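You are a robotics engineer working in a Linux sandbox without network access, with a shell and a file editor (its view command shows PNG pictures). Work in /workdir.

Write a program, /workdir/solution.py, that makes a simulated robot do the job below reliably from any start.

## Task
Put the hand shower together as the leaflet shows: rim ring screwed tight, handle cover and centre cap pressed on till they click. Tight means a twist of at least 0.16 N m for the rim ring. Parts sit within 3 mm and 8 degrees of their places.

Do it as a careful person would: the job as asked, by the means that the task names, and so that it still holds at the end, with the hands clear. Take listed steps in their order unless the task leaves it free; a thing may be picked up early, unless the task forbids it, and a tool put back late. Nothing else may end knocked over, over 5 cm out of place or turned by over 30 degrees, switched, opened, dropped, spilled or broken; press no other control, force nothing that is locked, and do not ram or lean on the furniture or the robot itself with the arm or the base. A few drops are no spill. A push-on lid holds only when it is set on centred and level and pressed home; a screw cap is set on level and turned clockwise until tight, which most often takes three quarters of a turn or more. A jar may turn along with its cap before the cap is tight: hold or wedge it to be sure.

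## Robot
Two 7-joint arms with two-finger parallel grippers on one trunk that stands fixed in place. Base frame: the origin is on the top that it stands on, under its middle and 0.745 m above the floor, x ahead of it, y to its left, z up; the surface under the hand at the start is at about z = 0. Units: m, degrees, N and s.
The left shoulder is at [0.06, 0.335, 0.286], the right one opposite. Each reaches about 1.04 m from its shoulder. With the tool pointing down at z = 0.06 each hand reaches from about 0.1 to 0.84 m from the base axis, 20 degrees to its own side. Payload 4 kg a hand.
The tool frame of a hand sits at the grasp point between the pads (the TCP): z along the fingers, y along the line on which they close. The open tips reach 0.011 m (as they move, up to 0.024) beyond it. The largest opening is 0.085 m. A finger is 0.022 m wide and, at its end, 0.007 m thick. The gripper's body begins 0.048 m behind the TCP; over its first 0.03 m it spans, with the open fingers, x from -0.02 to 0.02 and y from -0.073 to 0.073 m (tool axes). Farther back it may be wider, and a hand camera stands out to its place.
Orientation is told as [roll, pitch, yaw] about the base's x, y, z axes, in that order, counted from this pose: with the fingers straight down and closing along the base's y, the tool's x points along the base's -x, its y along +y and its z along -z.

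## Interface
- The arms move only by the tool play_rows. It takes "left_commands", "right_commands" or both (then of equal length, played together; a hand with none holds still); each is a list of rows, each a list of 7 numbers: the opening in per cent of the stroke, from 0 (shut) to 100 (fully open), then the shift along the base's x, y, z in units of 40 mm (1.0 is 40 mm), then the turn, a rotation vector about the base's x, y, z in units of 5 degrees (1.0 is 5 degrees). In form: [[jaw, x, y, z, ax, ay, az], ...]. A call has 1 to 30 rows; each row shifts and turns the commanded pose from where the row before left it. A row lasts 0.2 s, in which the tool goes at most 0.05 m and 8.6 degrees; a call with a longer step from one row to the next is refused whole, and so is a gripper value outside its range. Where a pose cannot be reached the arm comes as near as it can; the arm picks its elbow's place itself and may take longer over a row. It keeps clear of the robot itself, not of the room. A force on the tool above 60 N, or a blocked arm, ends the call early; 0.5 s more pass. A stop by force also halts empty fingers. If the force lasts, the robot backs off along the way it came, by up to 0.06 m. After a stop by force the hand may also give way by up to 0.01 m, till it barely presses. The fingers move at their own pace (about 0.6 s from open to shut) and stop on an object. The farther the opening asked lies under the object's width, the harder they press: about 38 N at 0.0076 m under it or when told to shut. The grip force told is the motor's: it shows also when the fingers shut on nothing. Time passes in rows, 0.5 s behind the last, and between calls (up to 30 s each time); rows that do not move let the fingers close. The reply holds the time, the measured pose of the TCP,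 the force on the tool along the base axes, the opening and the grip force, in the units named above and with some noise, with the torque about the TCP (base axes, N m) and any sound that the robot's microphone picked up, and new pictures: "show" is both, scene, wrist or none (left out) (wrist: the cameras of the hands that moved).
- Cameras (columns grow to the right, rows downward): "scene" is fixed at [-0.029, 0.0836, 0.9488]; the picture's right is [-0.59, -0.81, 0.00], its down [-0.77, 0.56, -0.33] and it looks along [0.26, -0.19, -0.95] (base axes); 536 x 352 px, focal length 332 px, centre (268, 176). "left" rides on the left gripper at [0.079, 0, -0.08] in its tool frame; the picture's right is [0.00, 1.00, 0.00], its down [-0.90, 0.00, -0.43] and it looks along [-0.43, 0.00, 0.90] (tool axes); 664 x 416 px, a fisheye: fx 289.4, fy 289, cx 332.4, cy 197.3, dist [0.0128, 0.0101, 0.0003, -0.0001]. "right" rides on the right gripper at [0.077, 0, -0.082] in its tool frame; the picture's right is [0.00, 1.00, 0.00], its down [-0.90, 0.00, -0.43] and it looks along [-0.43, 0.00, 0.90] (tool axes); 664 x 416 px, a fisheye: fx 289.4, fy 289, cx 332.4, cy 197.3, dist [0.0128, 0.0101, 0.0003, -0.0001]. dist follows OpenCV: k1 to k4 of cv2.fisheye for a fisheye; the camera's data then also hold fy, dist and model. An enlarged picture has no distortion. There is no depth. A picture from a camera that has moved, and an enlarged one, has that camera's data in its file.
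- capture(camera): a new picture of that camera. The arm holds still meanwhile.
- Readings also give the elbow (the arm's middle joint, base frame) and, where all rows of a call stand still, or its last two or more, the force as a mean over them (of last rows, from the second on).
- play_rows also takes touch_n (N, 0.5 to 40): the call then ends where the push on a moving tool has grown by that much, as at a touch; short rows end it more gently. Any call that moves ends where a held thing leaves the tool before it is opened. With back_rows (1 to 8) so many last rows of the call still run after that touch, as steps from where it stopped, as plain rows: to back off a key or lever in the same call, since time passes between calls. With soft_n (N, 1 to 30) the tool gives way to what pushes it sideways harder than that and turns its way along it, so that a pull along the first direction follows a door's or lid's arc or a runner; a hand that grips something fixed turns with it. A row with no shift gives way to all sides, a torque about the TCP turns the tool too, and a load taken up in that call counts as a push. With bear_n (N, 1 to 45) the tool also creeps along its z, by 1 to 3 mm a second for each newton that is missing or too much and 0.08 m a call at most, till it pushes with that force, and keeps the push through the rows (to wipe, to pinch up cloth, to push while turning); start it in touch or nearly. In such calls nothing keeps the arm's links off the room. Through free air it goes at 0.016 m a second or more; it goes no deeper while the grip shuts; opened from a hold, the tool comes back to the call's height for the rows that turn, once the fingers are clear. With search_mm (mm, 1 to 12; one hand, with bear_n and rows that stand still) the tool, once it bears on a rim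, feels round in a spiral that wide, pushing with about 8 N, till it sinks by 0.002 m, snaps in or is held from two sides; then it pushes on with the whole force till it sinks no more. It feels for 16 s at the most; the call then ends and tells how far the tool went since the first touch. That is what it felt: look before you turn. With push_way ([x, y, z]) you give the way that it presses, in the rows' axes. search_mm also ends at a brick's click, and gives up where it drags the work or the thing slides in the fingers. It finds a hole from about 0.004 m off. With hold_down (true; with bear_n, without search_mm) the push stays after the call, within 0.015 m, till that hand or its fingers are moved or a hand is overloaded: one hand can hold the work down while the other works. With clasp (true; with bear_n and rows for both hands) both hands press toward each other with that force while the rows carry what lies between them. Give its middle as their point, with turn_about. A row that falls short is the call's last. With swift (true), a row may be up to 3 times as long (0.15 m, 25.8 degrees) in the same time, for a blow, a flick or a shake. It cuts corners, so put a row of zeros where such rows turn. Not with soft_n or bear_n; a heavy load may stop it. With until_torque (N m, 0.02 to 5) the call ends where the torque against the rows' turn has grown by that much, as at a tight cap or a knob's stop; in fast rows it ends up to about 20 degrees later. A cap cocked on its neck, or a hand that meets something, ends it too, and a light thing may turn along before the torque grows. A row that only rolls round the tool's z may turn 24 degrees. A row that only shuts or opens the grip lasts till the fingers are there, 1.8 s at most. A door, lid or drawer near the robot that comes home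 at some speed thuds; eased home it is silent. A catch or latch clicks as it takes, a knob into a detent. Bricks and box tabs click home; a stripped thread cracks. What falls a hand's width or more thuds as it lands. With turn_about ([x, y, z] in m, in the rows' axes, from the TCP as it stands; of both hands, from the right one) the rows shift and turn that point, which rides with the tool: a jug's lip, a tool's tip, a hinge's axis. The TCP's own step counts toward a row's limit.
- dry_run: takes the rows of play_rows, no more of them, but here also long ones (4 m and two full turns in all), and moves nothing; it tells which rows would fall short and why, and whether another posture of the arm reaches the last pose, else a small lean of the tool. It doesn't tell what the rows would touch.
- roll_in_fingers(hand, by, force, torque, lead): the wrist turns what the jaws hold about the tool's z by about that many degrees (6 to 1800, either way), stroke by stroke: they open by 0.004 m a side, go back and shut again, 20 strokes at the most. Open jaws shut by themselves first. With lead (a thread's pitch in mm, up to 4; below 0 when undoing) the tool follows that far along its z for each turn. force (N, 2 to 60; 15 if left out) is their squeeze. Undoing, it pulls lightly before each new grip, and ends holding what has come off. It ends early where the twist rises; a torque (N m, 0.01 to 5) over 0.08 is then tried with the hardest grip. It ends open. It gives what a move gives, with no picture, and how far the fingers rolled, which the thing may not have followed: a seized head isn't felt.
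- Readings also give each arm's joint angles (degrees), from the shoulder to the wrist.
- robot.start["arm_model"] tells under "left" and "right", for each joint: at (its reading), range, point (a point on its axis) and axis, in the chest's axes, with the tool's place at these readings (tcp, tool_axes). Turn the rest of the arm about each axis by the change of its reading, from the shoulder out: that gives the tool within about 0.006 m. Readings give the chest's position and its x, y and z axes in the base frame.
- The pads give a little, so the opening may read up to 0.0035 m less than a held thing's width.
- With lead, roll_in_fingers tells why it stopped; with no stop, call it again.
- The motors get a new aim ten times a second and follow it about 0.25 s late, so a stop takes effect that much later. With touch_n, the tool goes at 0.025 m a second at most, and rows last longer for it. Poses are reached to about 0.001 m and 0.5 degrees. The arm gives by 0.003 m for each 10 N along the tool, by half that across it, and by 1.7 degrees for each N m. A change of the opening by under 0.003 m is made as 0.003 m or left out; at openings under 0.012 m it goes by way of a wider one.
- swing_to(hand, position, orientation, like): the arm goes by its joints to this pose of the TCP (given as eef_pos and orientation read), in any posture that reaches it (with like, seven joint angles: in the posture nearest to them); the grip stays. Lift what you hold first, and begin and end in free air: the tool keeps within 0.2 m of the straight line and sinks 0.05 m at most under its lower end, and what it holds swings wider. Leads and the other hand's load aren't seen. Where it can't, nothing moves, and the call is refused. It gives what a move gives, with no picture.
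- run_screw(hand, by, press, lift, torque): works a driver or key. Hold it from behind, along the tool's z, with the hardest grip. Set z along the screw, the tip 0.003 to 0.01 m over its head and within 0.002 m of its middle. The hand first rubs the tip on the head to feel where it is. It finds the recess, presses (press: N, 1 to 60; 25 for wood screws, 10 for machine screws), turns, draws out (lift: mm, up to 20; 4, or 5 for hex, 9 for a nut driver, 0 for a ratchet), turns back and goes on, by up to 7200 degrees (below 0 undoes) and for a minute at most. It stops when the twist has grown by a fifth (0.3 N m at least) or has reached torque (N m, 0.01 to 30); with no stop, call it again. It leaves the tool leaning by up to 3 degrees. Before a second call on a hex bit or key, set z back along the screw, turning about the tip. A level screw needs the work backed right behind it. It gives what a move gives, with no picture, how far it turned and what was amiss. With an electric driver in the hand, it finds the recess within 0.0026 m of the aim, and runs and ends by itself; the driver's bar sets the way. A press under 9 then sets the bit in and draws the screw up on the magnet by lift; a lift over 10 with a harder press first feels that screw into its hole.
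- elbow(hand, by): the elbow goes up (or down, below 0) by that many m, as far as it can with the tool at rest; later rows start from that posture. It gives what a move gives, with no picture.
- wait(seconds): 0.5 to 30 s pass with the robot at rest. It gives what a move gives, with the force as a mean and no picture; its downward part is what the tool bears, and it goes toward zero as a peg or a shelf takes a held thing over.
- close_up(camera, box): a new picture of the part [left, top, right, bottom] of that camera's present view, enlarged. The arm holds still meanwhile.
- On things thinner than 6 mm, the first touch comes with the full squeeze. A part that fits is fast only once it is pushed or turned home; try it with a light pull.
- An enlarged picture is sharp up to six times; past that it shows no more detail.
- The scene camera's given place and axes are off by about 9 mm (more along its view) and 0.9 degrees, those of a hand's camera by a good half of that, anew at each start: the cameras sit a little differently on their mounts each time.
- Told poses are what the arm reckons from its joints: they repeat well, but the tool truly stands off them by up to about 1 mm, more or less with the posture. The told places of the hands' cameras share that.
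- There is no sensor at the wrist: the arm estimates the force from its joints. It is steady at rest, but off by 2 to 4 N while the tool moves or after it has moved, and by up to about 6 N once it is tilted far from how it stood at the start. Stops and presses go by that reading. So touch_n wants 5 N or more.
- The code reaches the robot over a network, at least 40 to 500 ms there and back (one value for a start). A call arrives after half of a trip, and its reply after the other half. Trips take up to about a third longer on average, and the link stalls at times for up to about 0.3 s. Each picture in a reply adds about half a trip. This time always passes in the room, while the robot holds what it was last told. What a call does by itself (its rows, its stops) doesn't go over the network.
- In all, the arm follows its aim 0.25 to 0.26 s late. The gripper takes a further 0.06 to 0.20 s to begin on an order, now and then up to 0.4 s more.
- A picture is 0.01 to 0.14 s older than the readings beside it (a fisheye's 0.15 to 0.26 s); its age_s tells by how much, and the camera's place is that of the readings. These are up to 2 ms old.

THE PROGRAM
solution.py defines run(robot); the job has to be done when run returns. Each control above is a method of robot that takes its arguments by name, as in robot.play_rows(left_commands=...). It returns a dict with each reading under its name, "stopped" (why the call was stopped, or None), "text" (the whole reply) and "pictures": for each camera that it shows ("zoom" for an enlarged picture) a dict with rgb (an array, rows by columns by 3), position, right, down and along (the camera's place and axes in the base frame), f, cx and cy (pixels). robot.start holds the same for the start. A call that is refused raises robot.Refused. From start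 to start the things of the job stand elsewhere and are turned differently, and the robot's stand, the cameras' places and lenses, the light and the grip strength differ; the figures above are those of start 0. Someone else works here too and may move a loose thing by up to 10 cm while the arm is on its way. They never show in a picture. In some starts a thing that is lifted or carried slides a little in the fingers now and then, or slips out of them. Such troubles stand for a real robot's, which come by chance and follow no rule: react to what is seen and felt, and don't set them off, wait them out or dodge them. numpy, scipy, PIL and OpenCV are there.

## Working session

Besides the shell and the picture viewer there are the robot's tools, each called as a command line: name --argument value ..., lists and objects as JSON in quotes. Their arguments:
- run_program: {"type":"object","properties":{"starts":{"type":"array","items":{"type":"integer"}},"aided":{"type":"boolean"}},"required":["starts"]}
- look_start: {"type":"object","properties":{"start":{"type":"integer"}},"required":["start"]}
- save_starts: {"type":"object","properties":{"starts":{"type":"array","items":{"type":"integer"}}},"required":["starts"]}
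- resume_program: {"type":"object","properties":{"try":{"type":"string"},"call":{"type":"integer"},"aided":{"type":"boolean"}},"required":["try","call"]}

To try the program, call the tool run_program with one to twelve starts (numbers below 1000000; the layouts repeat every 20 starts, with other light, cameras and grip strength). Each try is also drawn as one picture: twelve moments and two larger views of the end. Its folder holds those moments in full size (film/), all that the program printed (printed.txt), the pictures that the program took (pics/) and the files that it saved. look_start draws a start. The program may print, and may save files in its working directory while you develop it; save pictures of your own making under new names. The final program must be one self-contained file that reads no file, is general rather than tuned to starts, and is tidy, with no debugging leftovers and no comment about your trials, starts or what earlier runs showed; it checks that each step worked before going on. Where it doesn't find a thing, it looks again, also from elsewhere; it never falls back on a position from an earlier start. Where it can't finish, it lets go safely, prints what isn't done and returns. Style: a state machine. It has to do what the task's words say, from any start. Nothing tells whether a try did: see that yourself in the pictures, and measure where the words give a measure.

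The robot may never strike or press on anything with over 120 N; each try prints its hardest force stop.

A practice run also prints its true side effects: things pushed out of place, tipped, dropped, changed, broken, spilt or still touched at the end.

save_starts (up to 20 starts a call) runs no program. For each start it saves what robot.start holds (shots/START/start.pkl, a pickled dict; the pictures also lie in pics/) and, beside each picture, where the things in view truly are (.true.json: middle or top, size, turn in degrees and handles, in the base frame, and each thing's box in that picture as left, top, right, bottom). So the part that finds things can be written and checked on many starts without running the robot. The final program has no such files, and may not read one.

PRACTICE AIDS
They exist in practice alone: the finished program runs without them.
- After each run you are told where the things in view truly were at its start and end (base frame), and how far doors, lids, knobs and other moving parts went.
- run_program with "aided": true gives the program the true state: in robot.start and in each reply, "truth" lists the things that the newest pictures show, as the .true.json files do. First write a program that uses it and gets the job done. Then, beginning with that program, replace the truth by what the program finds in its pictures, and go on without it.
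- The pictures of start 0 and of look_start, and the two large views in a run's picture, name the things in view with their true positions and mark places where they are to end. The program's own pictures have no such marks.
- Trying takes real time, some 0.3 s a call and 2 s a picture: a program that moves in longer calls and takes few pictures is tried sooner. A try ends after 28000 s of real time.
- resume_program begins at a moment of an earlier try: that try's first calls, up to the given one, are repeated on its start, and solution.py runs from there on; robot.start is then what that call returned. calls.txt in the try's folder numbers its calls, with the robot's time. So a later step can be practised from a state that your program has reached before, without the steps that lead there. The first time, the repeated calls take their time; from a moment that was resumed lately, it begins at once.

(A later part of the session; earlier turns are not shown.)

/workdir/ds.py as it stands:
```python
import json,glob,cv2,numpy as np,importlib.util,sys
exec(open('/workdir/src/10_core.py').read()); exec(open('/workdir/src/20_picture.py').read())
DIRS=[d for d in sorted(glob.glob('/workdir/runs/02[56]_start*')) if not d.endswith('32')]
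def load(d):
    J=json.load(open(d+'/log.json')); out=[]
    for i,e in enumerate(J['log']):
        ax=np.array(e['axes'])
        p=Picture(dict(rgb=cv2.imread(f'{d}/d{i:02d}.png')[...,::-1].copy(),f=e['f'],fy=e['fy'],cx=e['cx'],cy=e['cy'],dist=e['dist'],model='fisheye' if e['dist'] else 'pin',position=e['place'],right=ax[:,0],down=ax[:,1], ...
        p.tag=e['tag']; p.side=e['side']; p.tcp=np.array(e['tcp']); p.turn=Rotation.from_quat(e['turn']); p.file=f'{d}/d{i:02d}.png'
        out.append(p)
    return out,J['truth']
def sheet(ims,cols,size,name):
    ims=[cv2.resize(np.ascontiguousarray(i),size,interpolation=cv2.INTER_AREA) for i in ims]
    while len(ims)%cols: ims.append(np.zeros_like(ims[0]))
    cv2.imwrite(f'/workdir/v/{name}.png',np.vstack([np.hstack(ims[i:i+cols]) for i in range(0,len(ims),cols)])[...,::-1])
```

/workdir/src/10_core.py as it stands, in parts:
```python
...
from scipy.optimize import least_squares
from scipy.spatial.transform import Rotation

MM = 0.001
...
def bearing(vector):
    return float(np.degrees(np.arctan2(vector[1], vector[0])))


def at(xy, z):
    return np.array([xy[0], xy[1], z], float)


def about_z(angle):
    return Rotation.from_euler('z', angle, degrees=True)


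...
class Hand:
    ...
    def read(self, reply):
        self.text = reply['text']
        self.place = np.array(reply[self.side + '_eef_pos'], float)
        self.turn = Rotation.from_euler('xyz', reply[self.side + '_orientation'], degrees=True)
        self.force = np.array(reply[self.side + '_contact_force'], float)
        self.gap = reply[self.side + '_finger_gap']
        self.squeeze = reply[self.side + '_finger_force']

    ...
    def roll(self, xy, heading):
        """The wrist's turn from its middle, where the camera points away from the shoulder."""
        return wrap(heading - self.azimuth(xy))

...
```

View /workdir/v/a.png

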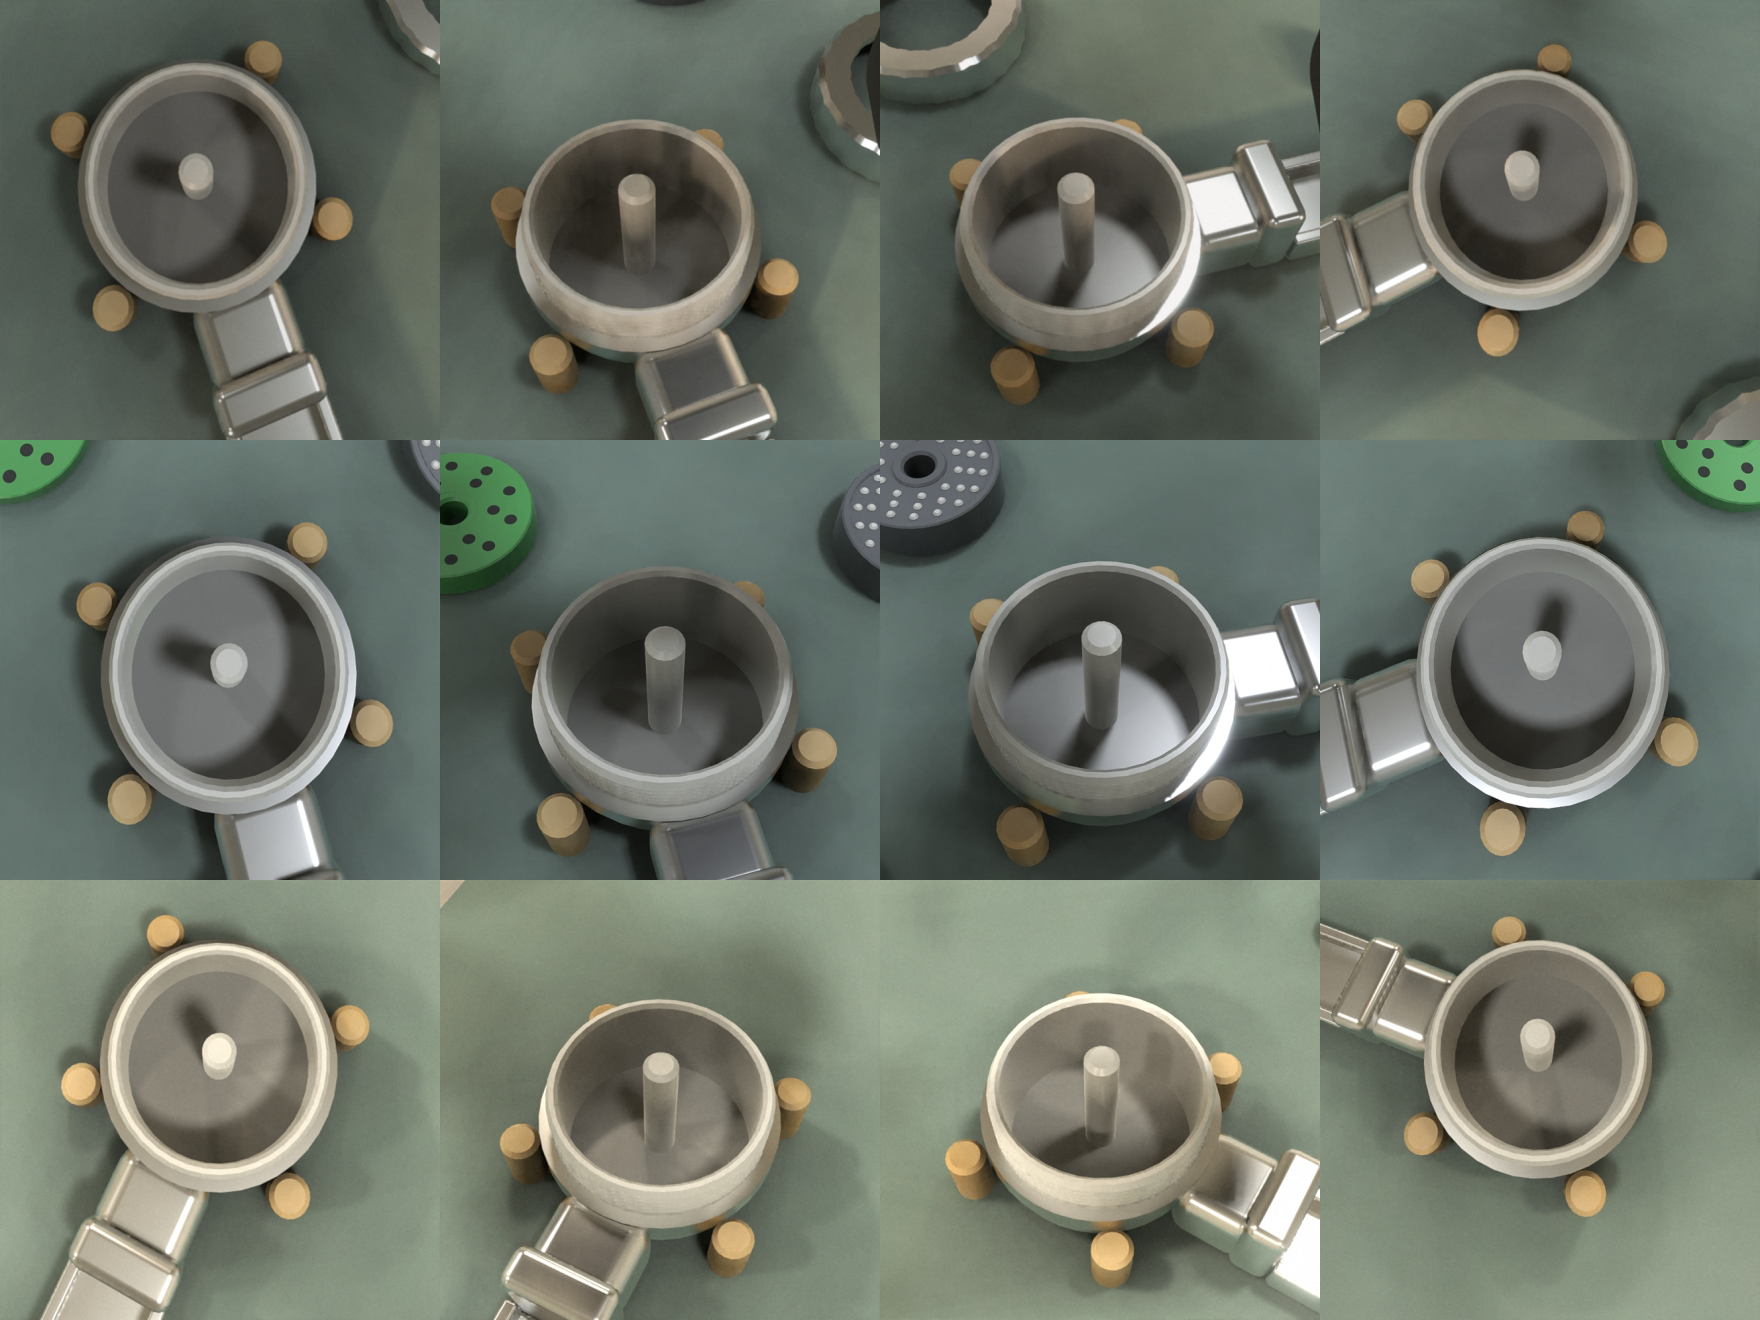

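```bash
cd /workdir && python3 - <<'E'
from ds import *
ims=[]
for d in [DIRS[i] for i in (2,5,8)]:
    P,T=load(d)
    c=[p for p in P if p.tag=='handle']
    print([(p.side,np.round(p.tcp,3)) for p in c])
    ims+= [c[i].rgb[::-1,::-1] for i in (0,1,-1)]
sheet(ims,3,(520,520),'a')
import pickle
s=pickle.load(open('shots/0/start.pkl','rb'))
print([j['range'] for j in s['arm_model']['left']['joints']] if 'joints' in s['arm_model']['left'] else s['arm_model']['left'])
E
```

```text
[('left', array([ 0.406, -0.193,  0.11 ])), ('left', array([ 0.335, -0.208,  0.11 ])), ('right', array([ 0.32 , -0.277,  0.11 ])), ('right', array([ 0.334, -0.206,  0.11 ]))]
[('left', array([ 0.441, -0.156,  0.11 ])), ('left', array([ 0.37 , -0.17 ,  0.111])), ('right', array([ 0.354, -0.241,  0.11 ])), ('right', array([ 0.369, -0.171,  0.11 ]))]
[('left', array([ 0.18 , -0.121,  0.109])), ('left', array([ 0.24 , -0.082,  0.109]))]
{'at': [-1.67, 20.95, -38.54, 91.23, 13.54, 72.5, 140.97], 'range': [[-175.0, 175.0], [-126.0, 126.0], [-175.0, 175.0], [2.0, 145.0], [-175.0, 175.0], [-117.0, 117.0], [-175.0, 175.0]], 'point': [[0.06, 0.33, -0.1283], [0.0598, 0.3354, 0.0], [0.1349, 0.3439, 0.1965], [0.2065, 0.341, 0.3944], [0.3573, 0.2106, 0.3333], [0.4356, 0.1467, 0.3016], [0.4357, 0.1465, 0.1341]], 'axis': [[0.0, 0.0, -1.0], [-0.0292, 0.9996, 0.0], [0.3574, 0.0104, 0.9339], [0.5588, 0.7988, -0.2228], [0.7405, -0.6016, -0.2997], [0.6307, 0.776, 0.0006], [0.0011, -0.0002, -1.0]], 'slides': [False, False, False, False, False, False, False], 'tcp': [0.4358, 0.1465, -0.0079], 'tool_axes': [[-1.0, 0.0013, -0.0011], [0.0013, 1.0, -0.0002], [0.0011, -0.0002, -1.0]]}
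```

View /workdir/v/a.png

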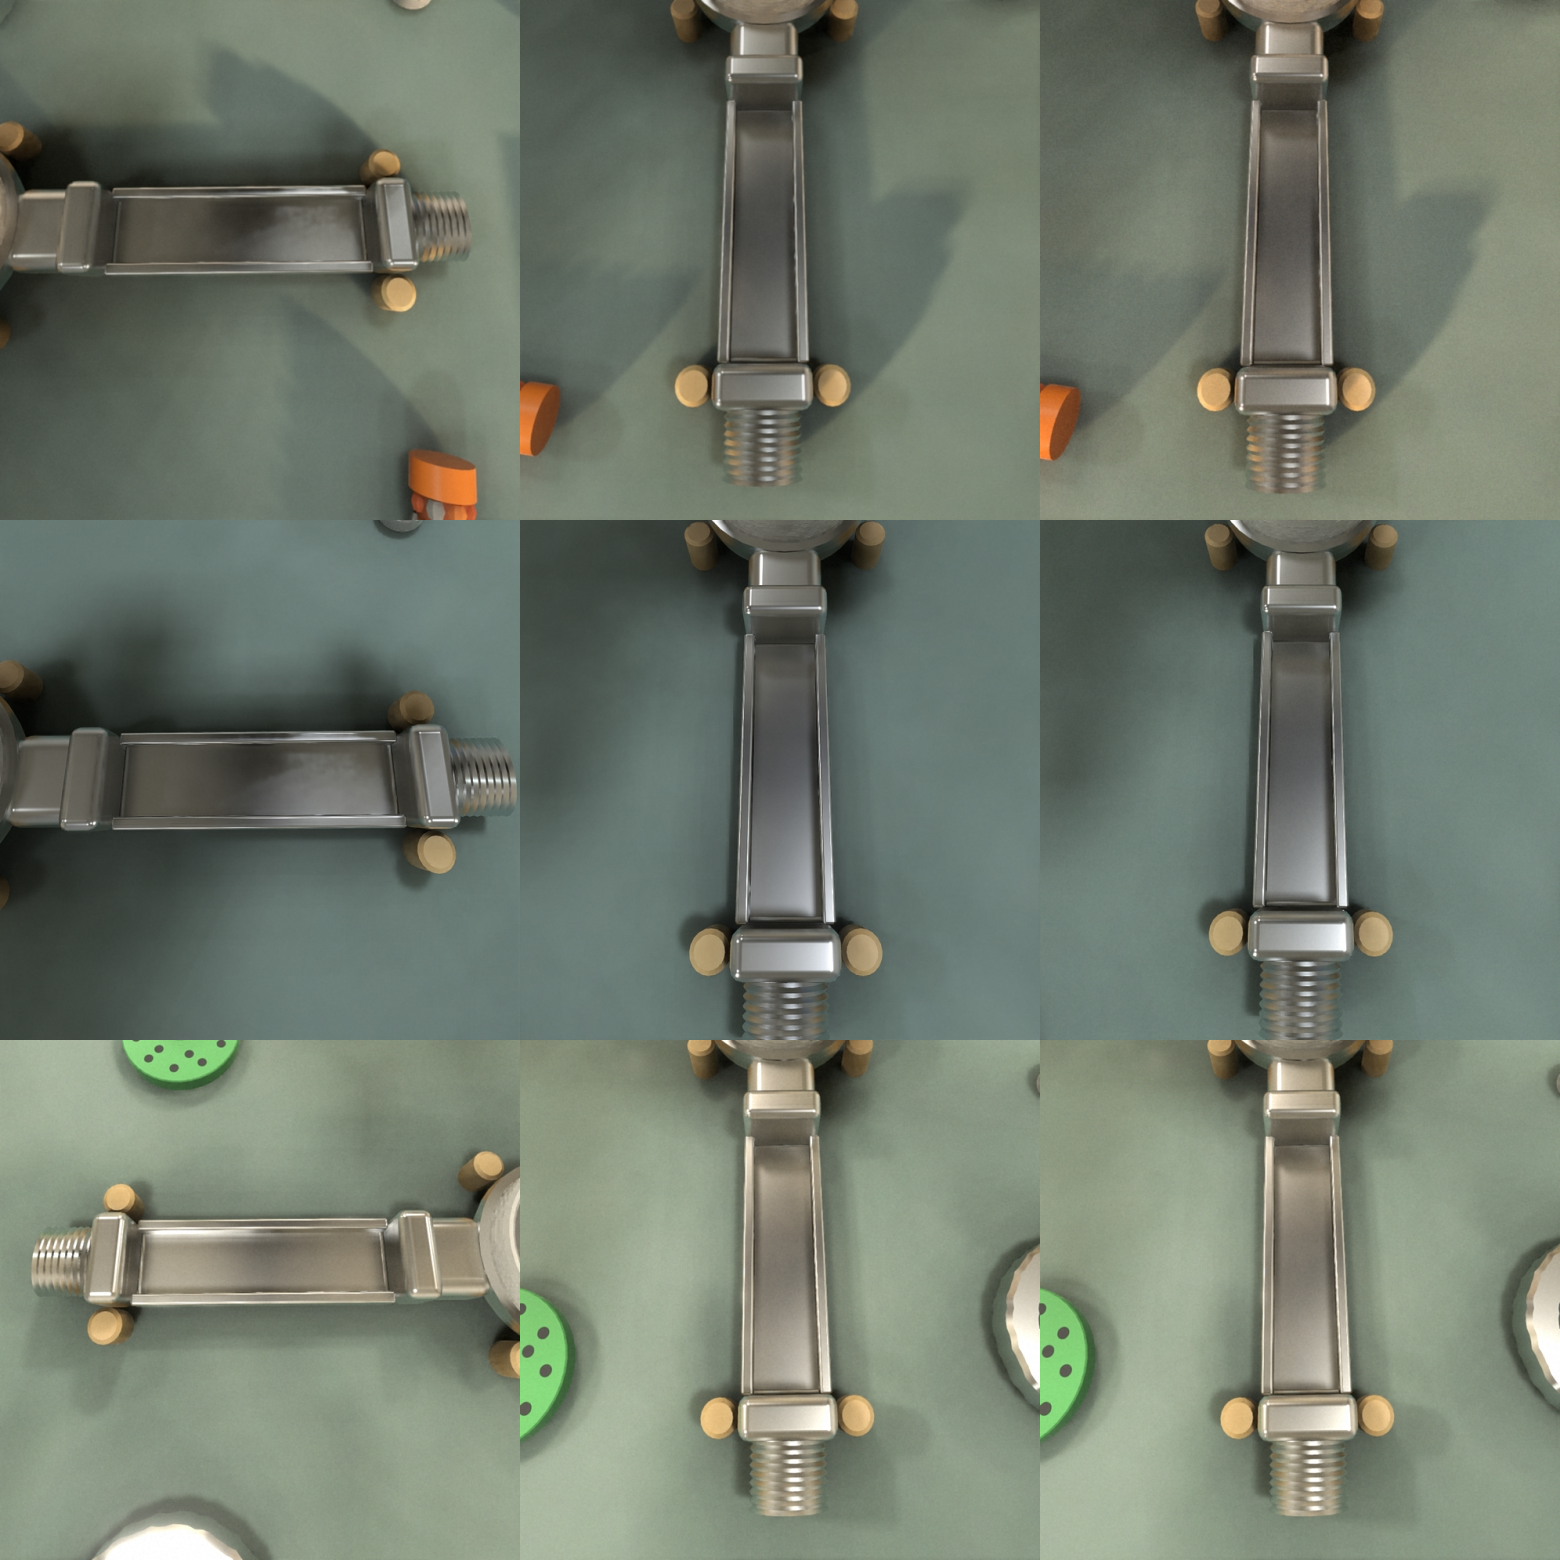

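```bash
cd /workdir && cat > src/20_picture.py <<'E'


# ---------------------------------------------------------------- pictures

BOARD_COLOUR = np.array([0.315, 0.355, 0.330])


def ramp(value, low, high):
    return np.clip((value - low) / (high - low), 0.0, 1.0)


def shade_of(rgb, name):
    """One aspect of a white-balanced picture, as an image with one or more channels."""
    r, g, b = np.moveaxis(rgb, -1, 0)
    total = r + g + b + 12.0
    red, green, blue = (r - g) / total, (g - (r + b) / 2) / total, (b - r) / total
    channels = {
        'any': lambda: [np.log(total), 4 * red, 4 * blue],
        'light': lambda: [np.log(total)],
        'greenish': lambda: [green * 10],
        'orange': lambda: [ramp(red, 0.06, 0.22)],
        'red': lambda: [ramp(red, 0.15, 0.33)],
        'green': lambda: [ramp(green, 0.06, 0.16)],
        'blue': lambda: [ramp(blue, 0.10, 0.30)],
        'sky': lambda: [ramp(blue, 0.03, 0.13)],
    }[name]()
    return np.stack(channels, axis=-1).astype(np.float32)


def blurred(image, sigma):
    return cv2.GaussianBlur(image, (0, 0), sigma).reshape(image.shape)


def sample(image, pixels):
    """The image's channels at these (column, row) places; the border continues outward."""
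    rows, columns = pixels[..., 1], pixels[..., 0]
    return np.stack([map_coordinates(image[..., c], [rows, columns], order=1, mode='nearest')
                     for c in range(image.shape[2])], axis=-1)


def edge_field(shade, sigma, signed):
    """Per pixel a vector up to 1 long: down the slope if signed, else at twice the slope's angle."""
    down, right = np.gradient(blurred(shade, sigma) * sigma, axis=(0, 1))
    power = (right ** 2 + down ** 2).sum(axis=2, keepdims=True)
    if signed:
        return -np.concatenate([right, down], axis=2) / np.sqrt(power + 0.06 ** 2)
    parts = [(right ** 2 - down ** 2).sum(axis=2), (2 * right * down).sum(axis=2)]
    return np.stack(parts, axis=-1) / (power + 0.025 ** 2)


class Picture:
    """A picture with its camera. `mount` corrects the told place and axes, `tint` the colours."""

    def __init__(self, data, mount=None, tint=None):
        self.rgb = np.asarray(data['rgb'])
        self.f, self.fy = data['f'], data.get('fy') or data['f']
        self.cx, self.cy = data['cx'], data['cy']
        self.dist = data['dist'] if data.get('model') == 'fisheye' else None
        self.told_place = np.array(data['position'], float)
        self.told_axes = np.array([data['right'], data['down'], data['along']], float).T
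        self.tint = np.ones(3) if tint is None else tint
        self.shades = {}
        self.correct(np.zeros(6) if mount is None else mount)

    def correct(self, mount):
        self.place = self.told_place + self.told_axes @ mount[:3]
        self.axes = self.told_axes @ Rotation.from_rotvec(mount[3:]).as_matrix()

    def project(self, points):
        x, y, z = np.moveaxis((points - self.place) @ self.axes, -1, 0)
        if self.dist is None:
            scale = 1.0 / np.maximum(z, 1e-6)
        else:
            radius = np.hypot(x, y) + 1e-12
            angle = np.arctan2(radius, z)
            scale = angle * (1 + sum(k * angle ** (2 * i + 2) for i, k in enumerate(self.dist))) / radius
        return np.stack([self.cx + self.f * x * scale, self.cy + self.fy * y * scale], axis=-1)

    def shows(self, pixels):
        return ((pixels >= 1) & (pixels <= np.array(self.rgb.shape[1::-1]) - 2)).all(axis=-1)

    def scale(self, point):
        """Pixels per metre, across the line of sight, at this point."""
        ends = self.project(np.array([point, point + MM * self.axes[:, 0]]))
        return float(np.linalg.norm(ends[1] - ends[0])) / MM

    def colours(self, points):
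        return sample(self.rgb.astype(np.float32), self.project(points)) * self.tint

    def shade(self, name):
        if name not in self.shades:
            self.shades[name] = shade_of(blurred(self.rgb.astype(np.float32), 0.8) * self.tint, name)
        return self.shades[name]
E
cat > src/30_fit.py <<'E'


# ---------------------------------------------------------------- fitting shapes to pictures

@dataclass(frozen=True)
class Pose:
    centre: np.ndarray
    turn: Rotation

    @staticmethod
    def flat(xy, z, yaw=0.0):
        return Pose(at(xy, z), about_z(yaw))

    @property
    def yaw(self):
        return bearing(self.turn.apply([1.0, 0.0, 0.0]))

    @property
    def up(self):
        return self.turn.apply([0.0, 0.0, 1.0])

    @property
    def tilt(self):
        return float(np.degrees(np.arccos(np.clip(self.up[2], -1.0, 1.0))))

    def carry(self, points):
        return self.centre + points @ self.turn.as_matrix().T

    def local(self, points):
        return (points - self.centre) @ self.turn.as_matrix()

    def xy(self, u, v):
        return self.carry(np.array([u, v, 0.0]) * MM)[:2]

    def nudged(self, change, frame):
        """Shifted by change[:3] and turned by change[3:] (degrees), both in the axes of `frame`."""
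        return Pose(self.centre + frame.apply(change[:3]),
                    Rotation.from_rotvec(frame.apply(change[3:]), degrees=True) * self.turn)


@dataclass(frozen=True)
class Circle:
    """A level circle (mm). With `side` 1 or -1, only the half toward or away from the camera."""
    radius: float
    height: float
    shade: str = 'any'
    side: int = 0
    inward: bool = False

    def trace(self, eye):
        angles = np.linspace(0.0, 2 * np.pi, int(np.clip(4 * self.radius, 32, 90)), endpoint=False)
        out = np.stack([np.cos(angles), np.sin(angles), 0 * angles], axis=1)
        points = (self.radius * out + [0.0, 0.0, self.height]) * MM
        sight = eye - points
        facing = (out * sight).sum(axis=1) / np.linalg.norm(sight, axis=1)
        keep = self.side * facing >= 0.05 * abs(self.side)
        return points[keep], np.cross([0.0, 0.0, -1.0 if self.inward else 1.0], out[keep])


@dataclass(frozen=True)
class Line:
    """A straight edge (mm); its shade falls toward its right."""
    start: tuple
    end: tuple
    shade: str = 'any'
    count: int = 30

    def trace(self, eye):
        points = np.linspace(self.start, self.end, self.count) * MM
        return points, np.tile((points[-1] - points[0]) / np.linalg.norm(points[-1] - points[0]), (self.count, 1))


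@dataclass(frozen=True)
class Outline:
    """The silhouette of the convex body with these corners (mm)."""
    corners: np.ndarray
    shade: str

    def trace(self, eye):
        corners = self.corners * MM
        back = eye / np.linalg.norm(eye)
        right = np.cross([0.3, 0.9, 0.1], back)
        right /= np.linalg.norm(right)
        rays = corners - eye
        flat = rays @ np.stack([right, np.cross(back, right)], axis=1) / -(rays @ back)[:, None]
        order = ConvexHull(flat).vertices
        loop = np.append(order, order[0])
        run = np.append(0.0, np.cumsum(np.linalg.norm(np.diff(flat[loop], axis=0), axis=1)))
        stops = (np.arange(140) + 0.5) / 140 * run[-1]
        side = np.searchsorted(run, stops) - 1
        along = np.diff(corners[loop], axis=0)[side]
        share = (stops - run[side]) / np.diff(run)[side]
        return corners[loop][side] + share[:, None] * along, along / np.linalg.norm(along, axis=1, keepdims=True)


def drum(radius, low, high, axis=2):
    """Corners (mm) of a cylinder along the given axis."""
    angles = np.linspace(0.0, 2 * np.pi, 48, endpoint=False)
    ends = [np.stack([radius * np.cos(angles), radius * np.sin(angles), 0 * angles + h], axis=1) for h in (low, high)]
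    return np.roll(np.vstack(ends), axis - 2, axis=1)


def traced(picture, edge, pose):
    """An edge's points in the shape's frame, their pixels, and its outward normals in the picture."""
    points, tangents = edge.trace(pose.local(picture.place))
    pixels = picture.project(pose.carry(points))
    step = picture.project(pose.carry(points + 1e-5 * tangents)) - pixels
    normals = np.stack([-step[:, 1], step[:, 0]], axis=1) / (np.linalg.norm(step, axis=1, keepdims=True) + 1e-12)
    return points, pixels, normals


def sweep(picture, shape, poses, reach, pitch):
    """The pose that lies best on the picture's edges, among `poses` shifted over a level grid."""
    ticks = np.arange(-round(reach / pitch), round(reach / pitch) + 1) * pitch
    shifts = np.stack([*np.meshgrid(ticks, ticks), np.zeros((len(ticks), len(ticks)))], axis=-1).reshape(-1, 3)
    sigma = max(1.0, 0.7 * pitch * picture.scale(poses[0].centre))
    fields = {name: edge_field(picture.shade(name), sigma, name != 'any') for name in {e.shade for e in shape}}
    limit = np.array(picture.rgb.shape[1::-1]) - 1
    best, found = -np.inf, None
    for pose in poses:
        score = np.zeros(len(shifts))
        for edge in shape:
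            points, _, normals = traced(picture, edge, pose)
            if edge.shade == 'any':
                normals = np.stack([normals[:, 0] ** 2 - normals[:, 1] ** 2, 2 * normals.prod(axis=1)], axis=1)
            pixels = picture.project(pose.carry(points[::2])[None] + shifts[:, None])
            column, row = np.moveaxis(np.clip(np.rint(pixels), 0, limit).astype(int), -1, 0)
            score += ((fields[edge.shade][row, column] * normals[::2]).sum(axis=2) * picture.shows(pixels)).sum(axis=1)
        if score.max() > best:
            best, found = score.max(), Pose(pose.centre + shifts[score.argmax()], pose.turn)
    return found


@dataclass
class Match:
    """Points of a shape, and the edges of one picture that were found across from them."""
    picture: Picture
    points: np.ndarray
    normals: np.ndarray
    targets: np.ndarray
    weights: np.ndarray
    scale: float

    def misses(self, pose):
        pixels = self.picture.project(pose.carry(self.points))
        return ((pixels - self.targets) * self.normals).sum(axis=1) / self.scale


def match(picture, shape, pose, reach):
    scale = picture.scale(pose.centre)
    sigma = max(0.8, 0.15 * MM * scale)
    steps = np.arange(-np.ceil(2 * reach * scale) - 2, np.ceil(2 * reach * scale) + 3) / 2
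    smooth = {name: blurred(picture.shade(name), sigma) for name in {e.shade for e in shape}}
    found = []
    for edge in shape:
        points, pixels, normals = traced(picture, edge, pose)
        profile = sample(smooth[edge.shade], pixels[:, None] + steps[None, :, None] * normals[:, None])
        slope = np.gradient(profile, axis=1) * 2 * np.hypot(sigma, 1.5)
        strength = np.linalg.norm(slope, axis=2) if edge.shade == 'any' else np.maximum(-slope[..., 0], 0.0)
        peaked = (strength[:, 1:-1] >= strength[:, :-2]) & (strength[:, 1:-1] > strength[:, 2:])
        merit = peaked * np.sqrt(strength[:, 1:-1]) * np.exp(-0.5 * (steps[1:-1] / (0.8 * reach * scale)) ** 2)
        index, rows = merit.argmax(axis=1) + 1, np.arange(len(points))
        before, peak, after = (strength[rows, index + k] for k in (-1, 0, 1))
        offset = steps[index] + np.clip(0.25 * (after - before) / (2 * peak - before - after + 1e-9), -0.5, 0.5)
        weights = ramp(peak, 0.012, 0.05) * (merit.max(axis=1) > 0) * picture.shows(pixels)
        found.append((points, normals, pixels + offset[:, None] * normals, weights))
    return Match(picture, *(np.concatenate(column) for column in zip(*found)), scale)


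@dataclass
class Sighting:
    pose: Pose
    support: float
    matches: list


def settle(pictures, shape, start, spread, reaches=(1.2, 0.7, 0.5), frame=Rotation.identity()):
    """Fits the pose to the edges. `spread` (mm and degrees) is how far each of its six parts may give."""
    spread = np.array(spread, float) * [MM, MM, MM, 1.0, 1.0, 1.0]
    free = spread > 0
    give = np.zeros(free.sum())

    def posed(values):
        change = np.zeros(6)
        change[free] = values * spread[free]
        return start.nudged(change, frame)

    for reach in reaches:
        matches = [match(picture, shape, posed(give), reach * MM) for picture in pictures]

        def misfit(values):
            pose = posed(values)
            return np.concatenate([m.misses(pose) * m.weights / (0.3 * reach * MM) for m in matches] + [values])

        give = least_squares(misfit, give, loss='cauchy', max_nfev=15).x
    pose = posed(give)
    close = [m.weights * (np.abs(m.misses(pose)) < max(0.35 * MM, 0.8 / m.scale)) for m in matches]
    return Sighting(pose, float(np.concatenate(close).mean()), matches)
E
python3 - <<'E'
import re
s=open('/workdir/src/10_core.py').read()
s=s.replace("from scipy.spatial.transform import Rotation","from scipy.spatial import ConvexHull\nfrom scipy.spatial.transform import Rotation")
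open('/workdir/src/10_core.py','w').write(s)
s=open('/workdir/ds.py').read()
s=s.replace("exec(open('/workdir/src/20_picture.py').read())","[exec(open(f).read(),globals()) for f in sorted(glob.glob('/workdir/src/[2-4]*.py'))]")
s+='''
def draw(p,shape,pose,col=(255,255,0),im=None,z=1):
    im=np.ascontiguousarray(p.rgb.copy()) if im is None else im
    for e in shape:
        _,px,n=traced(p,e,pose)
        for q in px: cv2.circle(im,(int(round((q[0]+.5)*z*8-4)),int(round((q[1]+.5)*z*8-4))),8,col,-1,cv2.LINE_AA,3)
    return im
def board_of(T):
    b=T['hand shower board']; c=np.array(b['centre'][:2])
    for k in ((0.36770,-0.14142),(0.33234,-0.17678)):
        if np.linalg.norm(c-k)<.002: c=np.array(k)
    return Pose.flat(c,0,b['yaw'])
'''
open('/workdir/ds.py','w').write(s)
E
cat > t1.py <<'E'
from ds import *
import time
CUP=[Circle(23.3,44.5),Circle(25.0,44.5),Circle(3.0,54),Circle(3.8,53.2,side=-1)]
ims=[]
for d in [DIRS[i] for i in (2,5,8)]:
    P,T=load(d); B=board_of(T); c=Pose.flat(B.xy(-35,-20),0,B.yaw)
    for k,p in enumerate([p for p in P if p.tag=='cup']):
        t=time.time()
        q=sweep(p,CUP,[c],.016,.0008); q=sweep(p,CUP,[q],.0015,.0003)
        s=settle([p],CUP,q,(3,3,3,0,0,0))
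        print(d[-2:],p.side,np.round((s.pose.centre-c.centre)*1000,1),round(s.support,2),round(time.time()-t,2))
        if k in(0,1): ims.append(draw(p,CUP,s.pose)[100:-100,100:-100][::-1,::-1])
sheet(ims,3,(600,600),'a')
E
python3 t1.py
```

```text
22 left [-3.5  3.  -2.5] 0.53 0.14
22 left [-2.4 -0.7 -1. ] 0.71 0.12
22 left [-0.7  4.  -0.6] 0.69 0.11
22 left [ 1.4 -2.7 -1.3] 0.71 0.12
22 left [-0.9 -2.8 -0.3] 0.55 0.11
22 right [ 1.7 -2.9 -0.3] 0.57 0.11
22 right [ 2.5 -1.6  0.3] 0.73 0.11
22 right [-1.1 -1.7  0.5] 0.69 0.11
22 right [2.4 2.2 0.2] 0.72 0.11
22 right [ 3.1 -0.3 -0.8] 0.55 0.12
25 left [ 4.6 -2.5  0.7] 0.47 0.11
25 left [ 3.  -0.9  0.8] 0.47 0.11
25 left [-1.5 -1.5  2.8] 0.51 0.11
25 left [1.4 3.2 1.7] 0.47 0.11
25 left [ 4.4  4.6 -0.6] 0.48 0.11
25 right [-0.9  4.4 -0.5] 0.49 0.11
25 right [ 0.7  3.1 -0.4] 0.59 0.11
25 right [ 2.7 -0.1 -0.4] 0.58 0.11
25 right [-2.8 -0.6 -1.7] 0.62 0.12
25 right [-3.6  0.8  0.3] 0.54 0.11
36 left [-2.8  3.9  2.6] 0.63 0.11
36 left [-0.4  0.4  2. ] 0.67 0.11
36 left [2.6 0.4 0.9] 0.59 0.12
36 left [-0.8 -2.7  1.7] 0.74 0.12
36 left [-4.5 -3.4  0.7] 0.57 0.12
36 right [-7.8 -7.6  1.9] 0.57 0.11
36 right [-4.2 -3.9  1.2] 0.68 0.11
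36 right [-3.1  3.4  1.8] 0.71 0.11
36 right [ 2.7 -6.3 -0.1] 0.56 0.11
36 right [ 4.4 -6.8  2.4] 0.66 0.12
```

View /workdir/v/a.png

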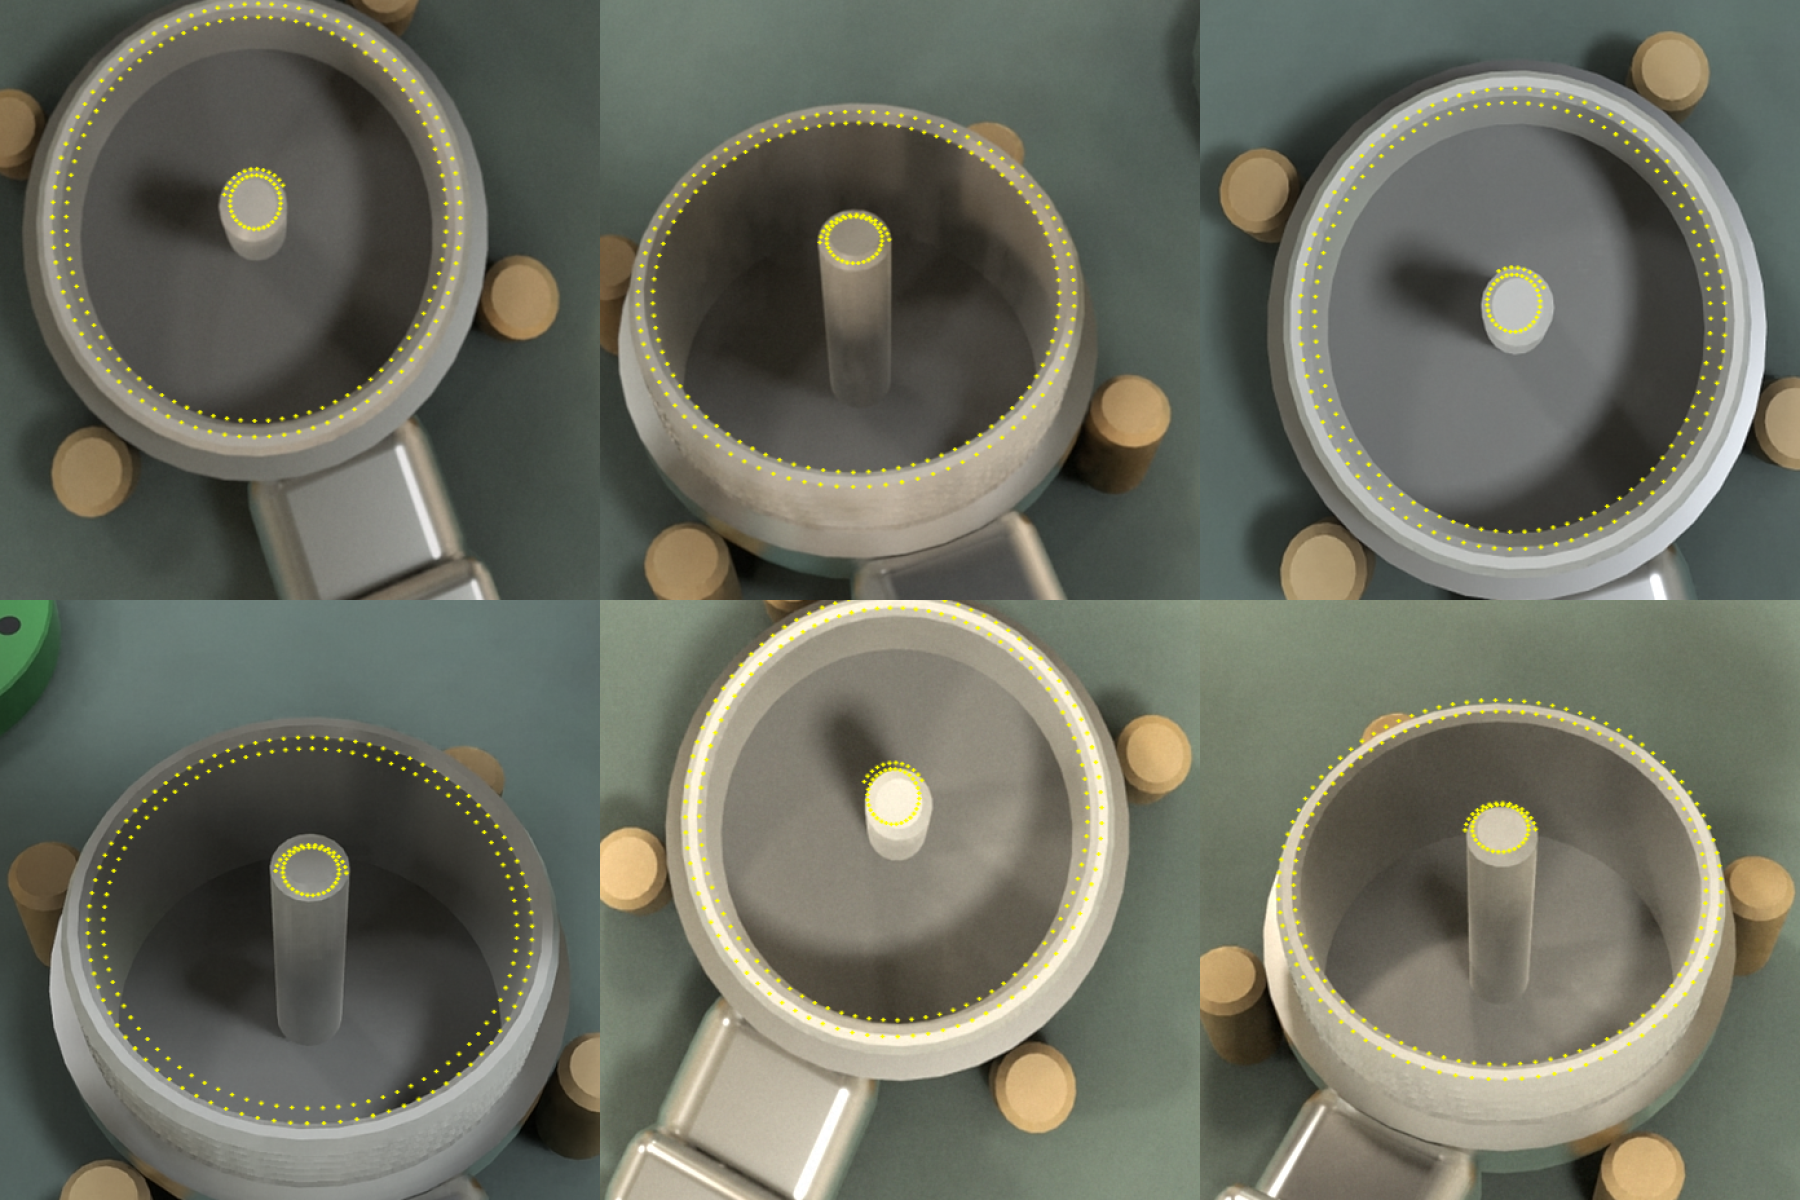

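```bash
cd /workdir && cat > t1.py <<'E'
from ds import *
import time,pickle
CUP=[Circle(23.3,44.5,'light',inward=True),Circle(4.0,53.2,'light',side=-1),Circle(3.0,54)]
def ranged(p,c,ds): 
    l=(c.centre+[0,0,.045]-p.place); l/=np.linalg.norm(l)
    return [Pose(c.centre+l*d*MM,c.turn) for d in ds]
def bundle(ms,c,zs=.001):
    pics=[m.picture for m in ms]
    def f(x):
        for p in pics: p.correct(x[:6])
        pose=Pose(c.centre+x[6:9],c.turn)
        return np.concatenate([m.misses(pose)*m.weights/(.2*MM) for m in ms]+[x[:3]/.005,x[3:6]/.01,[x[8]/zs*10]])
    x=least_squares(f,np.zeros(9),loss='soft_l1',x_scale=.001).x
    r=f(x)[:-7]*.2
    return x,np.median(np.abs(r))
out={}
for d in DIRS:
    P,T=load(d); B=board_of(T); c=Pose.flat(B.xy(-35,-20),0,B.yaw)
    for side in('left','right'):
        ms=[];sup=[]
        for k,p in enumerate([p for p in P if p.tag=='cup' and p.side==side]):
            q=sweep(p,CUP,ranged(p,c,range(-12,13,3)),.016,.0008); q=sweep(p,CUP,ranged(p,q,(-2,-1,0,1,2)),.0012,.0003)
            s=settle([p],CUP,q,(3,3,3,0,0,0)); ms+=s.matches; sup.append(round(s.support,2))
        if not ms: continue
        x,r=bundle(ms,c); out[d,side]=x
        print(d[-2:],side[0],'mount',np.round(x[:3]*1000,1),np.round(np.degrees(x[3:6]),2),'cup',np.round(x[6:]*1000,2),'res %.3f'%r,sup)
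pickle.dump(out,open('cal.pkl','wb'))
E
python3 t1.py
```

```text
20 l mount [-2.9  8.2  5.7] [ 1.9  -0.07  0.07] cup [ 0.38  0.54 -0.01] res 0.457 [0.68, 0.67, 0.7, 0.71, 0.7]
20 r mount [4.7 2.3 2.5] [ 1.08 -0.03 -0.15] cup [0.67 0.   0.01] res 0.373 [0.71, 0.68, 0.7, 0.74, 0.58]
21 l mount [-3.4 -2.3  3.2] [ 0.11 -0.02  0.29] cup [ 0.48 -0.12 -0.03] res 0.421 [0.63, 0.71, 0.72, 0.68, 0.87]
21 r mount [0.9 5.  7.5] [-0.17  0.64  0.18] cup [ 0.7  -0.57 -0.  ] res 0.260 [0.68, 0.67, 0.73, 0.7, 0.83]
22 l mount [-3.   3.3 -2.6] [ 1.4  -0.03  0.12] cup [ 0.65  0.23 -0.  ] res 0.364 [0.81, 0.77, 0.56, 0.74, 0.85]
22 r mount [-3.3  0.4  0.8] [ 0.25  0.34 -0.56] cup [ 0.72 -0.19 -0.  ] res 0.218 [0.85, 0.73, 0.73, 0.7, 0.82]
23 l mount [2.1 1.2 5.3] [-0.02  0.65 -0.09] cup [ 0.51  0.39 -0.01] res 0.188 [0.62, 0.71, 0.64, 0.67, 0.82]
23 r mount [ 1.8  0.4 -0.9] [ 0.67 -0.2   0.23] cup [ 0.72 -0.4  -0.01] res 0.254 [0.87, 0.72, 0.74, 0.66, 0.79]
24 l mount [-1.2  0.4  4.5] [ 1.53 -1.03  0.12] cup [-0.62 -0.39 -0.02] res 0.540 [0.72, 0.71, 0.71, 0.71, 0.87]
24 r mount [-4.3  4.2 -3.8] [ 1.12  0.74 -0.86] cup [-0.42 -1.31 -0.03] res 0.303 [0.78, 0.66, 0.72, 0.63, 0.67]
25 l mount [-1.3  5.2 11.1] [0.83 1.08 0.14] cup [-0.07  1.11  0.01] res 0.239 [0.79, 0.72, 0.58, 0.74, 0.58]
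25 r mount [0.3 4.7 5. ] [ 0.91  0.77 -0.22] cup [ 0.07 -0.47 -0.01] res 0.511 [0.64, 0.72, 0.75, 0.71, 0.59]
28 l mount [3.6 5.7 1.7] [ 0.56  0.31 -0.52] cup [ 0.44 -1.1  -0.  ] res 0.482 [0.65, 0.74, 0.56, 0.77, 0.87]
28 r mount [1.1 2.8 4.5] [ 0.12  1.11 -0.42] cup [ 0.77 -1.03 -0.  ] res 0.305 [0.67, 0.69, 0.7, 0.7, 0.8]
33 l mount [-1.   3.5  3.4] [ 0.71 -0.4   0.71] cup [ 0.33 -0.63 -0.  ] res 0.457 [0.64, 0.72, 0.67, 0.7, 0.71]
33 r mount [0.1 3.8 6.6] [0.59 0.1  0.18] cup [ 0.42  0.02 -0.  ] res 0.427 [0.65, 0.71, 0.71, 0.72, 0.53]
36 l mount [ 0.4 -0.7 -3.7] [ 0.93 -0.27  0.61] cup [ 0.21 -1.69  0.01] res 0.261 [0.79, 0.76, 0.68, 0.75, 0.77]
36 r mount [ 2.6  0.4 -4.5] [2.18 0.02 0.17] cup [ 0.1  -0.77  0.  ] res 0.517 [0.65, 0.57, 0.75, 0.57, 0.62]
```

```bash
cd /workdir && cat > t2.py <<'E'
from ds import *
import time,pickle
from scipy.sparse import lil_matrix
def ranged(p,c,ds): 
    l=(c.centre+[0,0,.045]-p.place); l/=np.linalg.norm(l)
    return [Pose(c.centre+l*d*MM,c.turn) for d in ds]
dims=np.array([23.3,44.5, 4.0,53.2, 3.0,54.])
def shape(d): return [Circle(d[0],d[1],'light',inward=True),Circle(d[2],d[3],'light',side=-1),Circle(d[4],d[5])]
sets=[]
for d in DIRS:
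    P,T=load(d); B=board_of(T); c=Pose.flat(B.xy(-35,-20),0,B.yaw)
    for side in('left','right'):
        ps=[p for p in P if p.tag=='cup' and p.side==side]
        if ps: sets.append(dict(d=d,side=side,ps=ps,c=c,x=np.zeros(8)))
for it in range(3):
    for S in sets:
        S['m']=[]
        for p in S['ps']:
            p.correct(S['x'][:6]); c=Pose(S['c'].centre+[*S['x'][6:8],0],S['c'].turn)
            for e,edge in enumerate(shape(dims)):
                if it==0:
                    sh=[edge] if e==0 else shape(dims)[1:]
                    if e==0:
                        q=sweep(p,shape(dims),ranged(p,c,range(-12,13,3)),.016,.0008); q=sweep(p,sh,ranged(p,q,(-2,-1,0,1,2)),.0012,.0003)
                        q=settle([p],sh,q,(3,3,3,0,0,0)).pose
                    if e==1: q=sweep(p,sh,[q],.003,.0002)
                    m=match(p,[edge],q,.0005)
                else: m=match(p,[edge],c,.0005)
                m.dir=m.points[:,:2]/np.linalg.norm(m.points[:,:2],axis=1,keepdims=True); m.e=e; S['m'].append(m)
    def res(S,x,dm):
        for p in S['ps']: p.correct(x[:6])
        pose=Pose(S['c'].centre+[*x[6:8],0],S['c'].turn); o=[]
        for m in S['m']:
            m.points=np.c_[m.dir*dm[2*m.e],np.full(len(m.dir),dm[2*m.e+1])]*MM
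            o.append(m.misses(pose)*m.weights/(.15*MM))
        return np.concatenate(o+[x[:3]/.003,x[3:6]/.008])
    def f(X): return np.concatenate([res(S,X[6+8*i:14+8*i],X[:6]*1000) for i,S in enumerate(sets)])
    X=np.concatenate([dims/1000]+[S['x'] for S in sets]); n=[len(res(S,S['x'],dims)) for S in sets]
    sp=lil_matrix((sum(n),len(X))); sp[:,:6]=1; o=0
    for i,k in enumerate(n): sp[o:o+k,6+8*i:14+8*i]=1; o+=k
    from scipy.optimize._numdiff import approx_derivative,group_columns
    g=group_columns(sp)
    for k in range(8):
        r=f(X); J=approx_derivative(f,X,method='2-point',abs_step=1e-6,sparsity=(sp,g)).toarray(); w=1/(1+r**2)**.25
        X=X-np.linalg.lstsq(J*w[:,None],r*w,rcond=None)[0]
    dims=X[:6]*1000; print(np.round(dims,2))
    for i,S in enumerate(sets): S['x']=X[6+8*i:14+8*i]
for S in sets:
    x=S['x']; print(S['d'][-2:],S['side'][0],'mount',np.round(x[:3]*1000,1),np.round(np.degrees(x[3:6]),2),'cup',np.round(x[6:]*1000,2),'res %.3f'%(np.median(np.abs(res(S,x,dims)))*.15))
pickle.dump({(S['d'],S['side']):S['x'] for S in sets},open('cal.pkl','wb'))
E
time python3 t2.py
```

```text
[23.98 50.13  4.06 59.95  2.94 61.66]
[23.93 50.28  4.05 60.22  2.89 61.91]
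[23.92 51.02  4.06 60.95  2.87 62.66]
20 l mount [-3.8  8.9 -6.6] [ 0.8   0.24 -0.1 ] cup [0.54 0.87] res 0.082
20 r mount [ 4.5  2.7 -8.8] [ 0.    0.03 -0.34] cup [0.5  0.06] res 0.119
21 l mount [-3.9  0.3 -5.4] [-0.1   0.08  0.2 ] cup [0.42 0.21] res 0.061
21 r mount [ 2.8  7.1 -2.1] [-0.63 -0.22  0.24] cup [0.36 0.07] res 0.077
22 l mount [ -3.6   4.3 -11.4] [0.67 0.02 0.14] cup [0.78 0.74] res 0.097
22 r mount [-2.   2.  -8.9] [-0.32 -0.32 -0.25] cup [0.42 0.46] res 0.113
23 l mount [ 0.7  3.5 -3.9] [-0.55  1.14 -0.56] cup [0.36 1.02] res 0.161
23 r mount [ 2.1  2.  -9.9] [ 0.08 -0.33  0.09] cup [ 0.25 -0.03] res 0.109
24 l mount [-1.8  0.9 -3.9] [ 0.61 -0.86  0.02] cup [-0.71  0.06] res 0.108
24 r mount [ -3.2   5.  -14.7] [ 0.32  0.13 -0.33] cup [-0.36 -0.79] res 0.132
25 l mount [-0.5  6.   1.9] [0.07 0.77 0.13] cup [0.1  1.13] res 0.072
25 r mount [ 2.   5.8 -5.3] [0.1  0.05 0.41] cup [-0.23 -0.02] res 0.105
28 l mount [ 3.9  6.4 -6.2] [-0.31  0.02 -0.47] cup [ 0.83 -0.67] res 0.151
28 r mount [ 1.7  4.2 -5.3] [-0.6   0.8  -0.22] cup [ 0.41 -0.35] res 0.086
33 l mount [-0.8  4.8 -5.1] [ 0.12 -0.37  0.31] cup [ 0.8  -0.42] res 0.169
33 r mount [ 0.2  5.2 -4.7] [-0.24 -0.02 -0.12] cup [0.23 0.14] res 0.101
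36 l mount [  1.6   0.6 -13.7] [ 0.24 -0.73  0.58] cup [ 0.93 -1.41] res 0.110
36 r mount [  2.7   0.9 -14.8] [ 1.24 -0.06 -0.02] cup [ 0.08 -0.74] res 0.113
real	0m30.539s
user	0m32.757s
sys	0m1.073s
```

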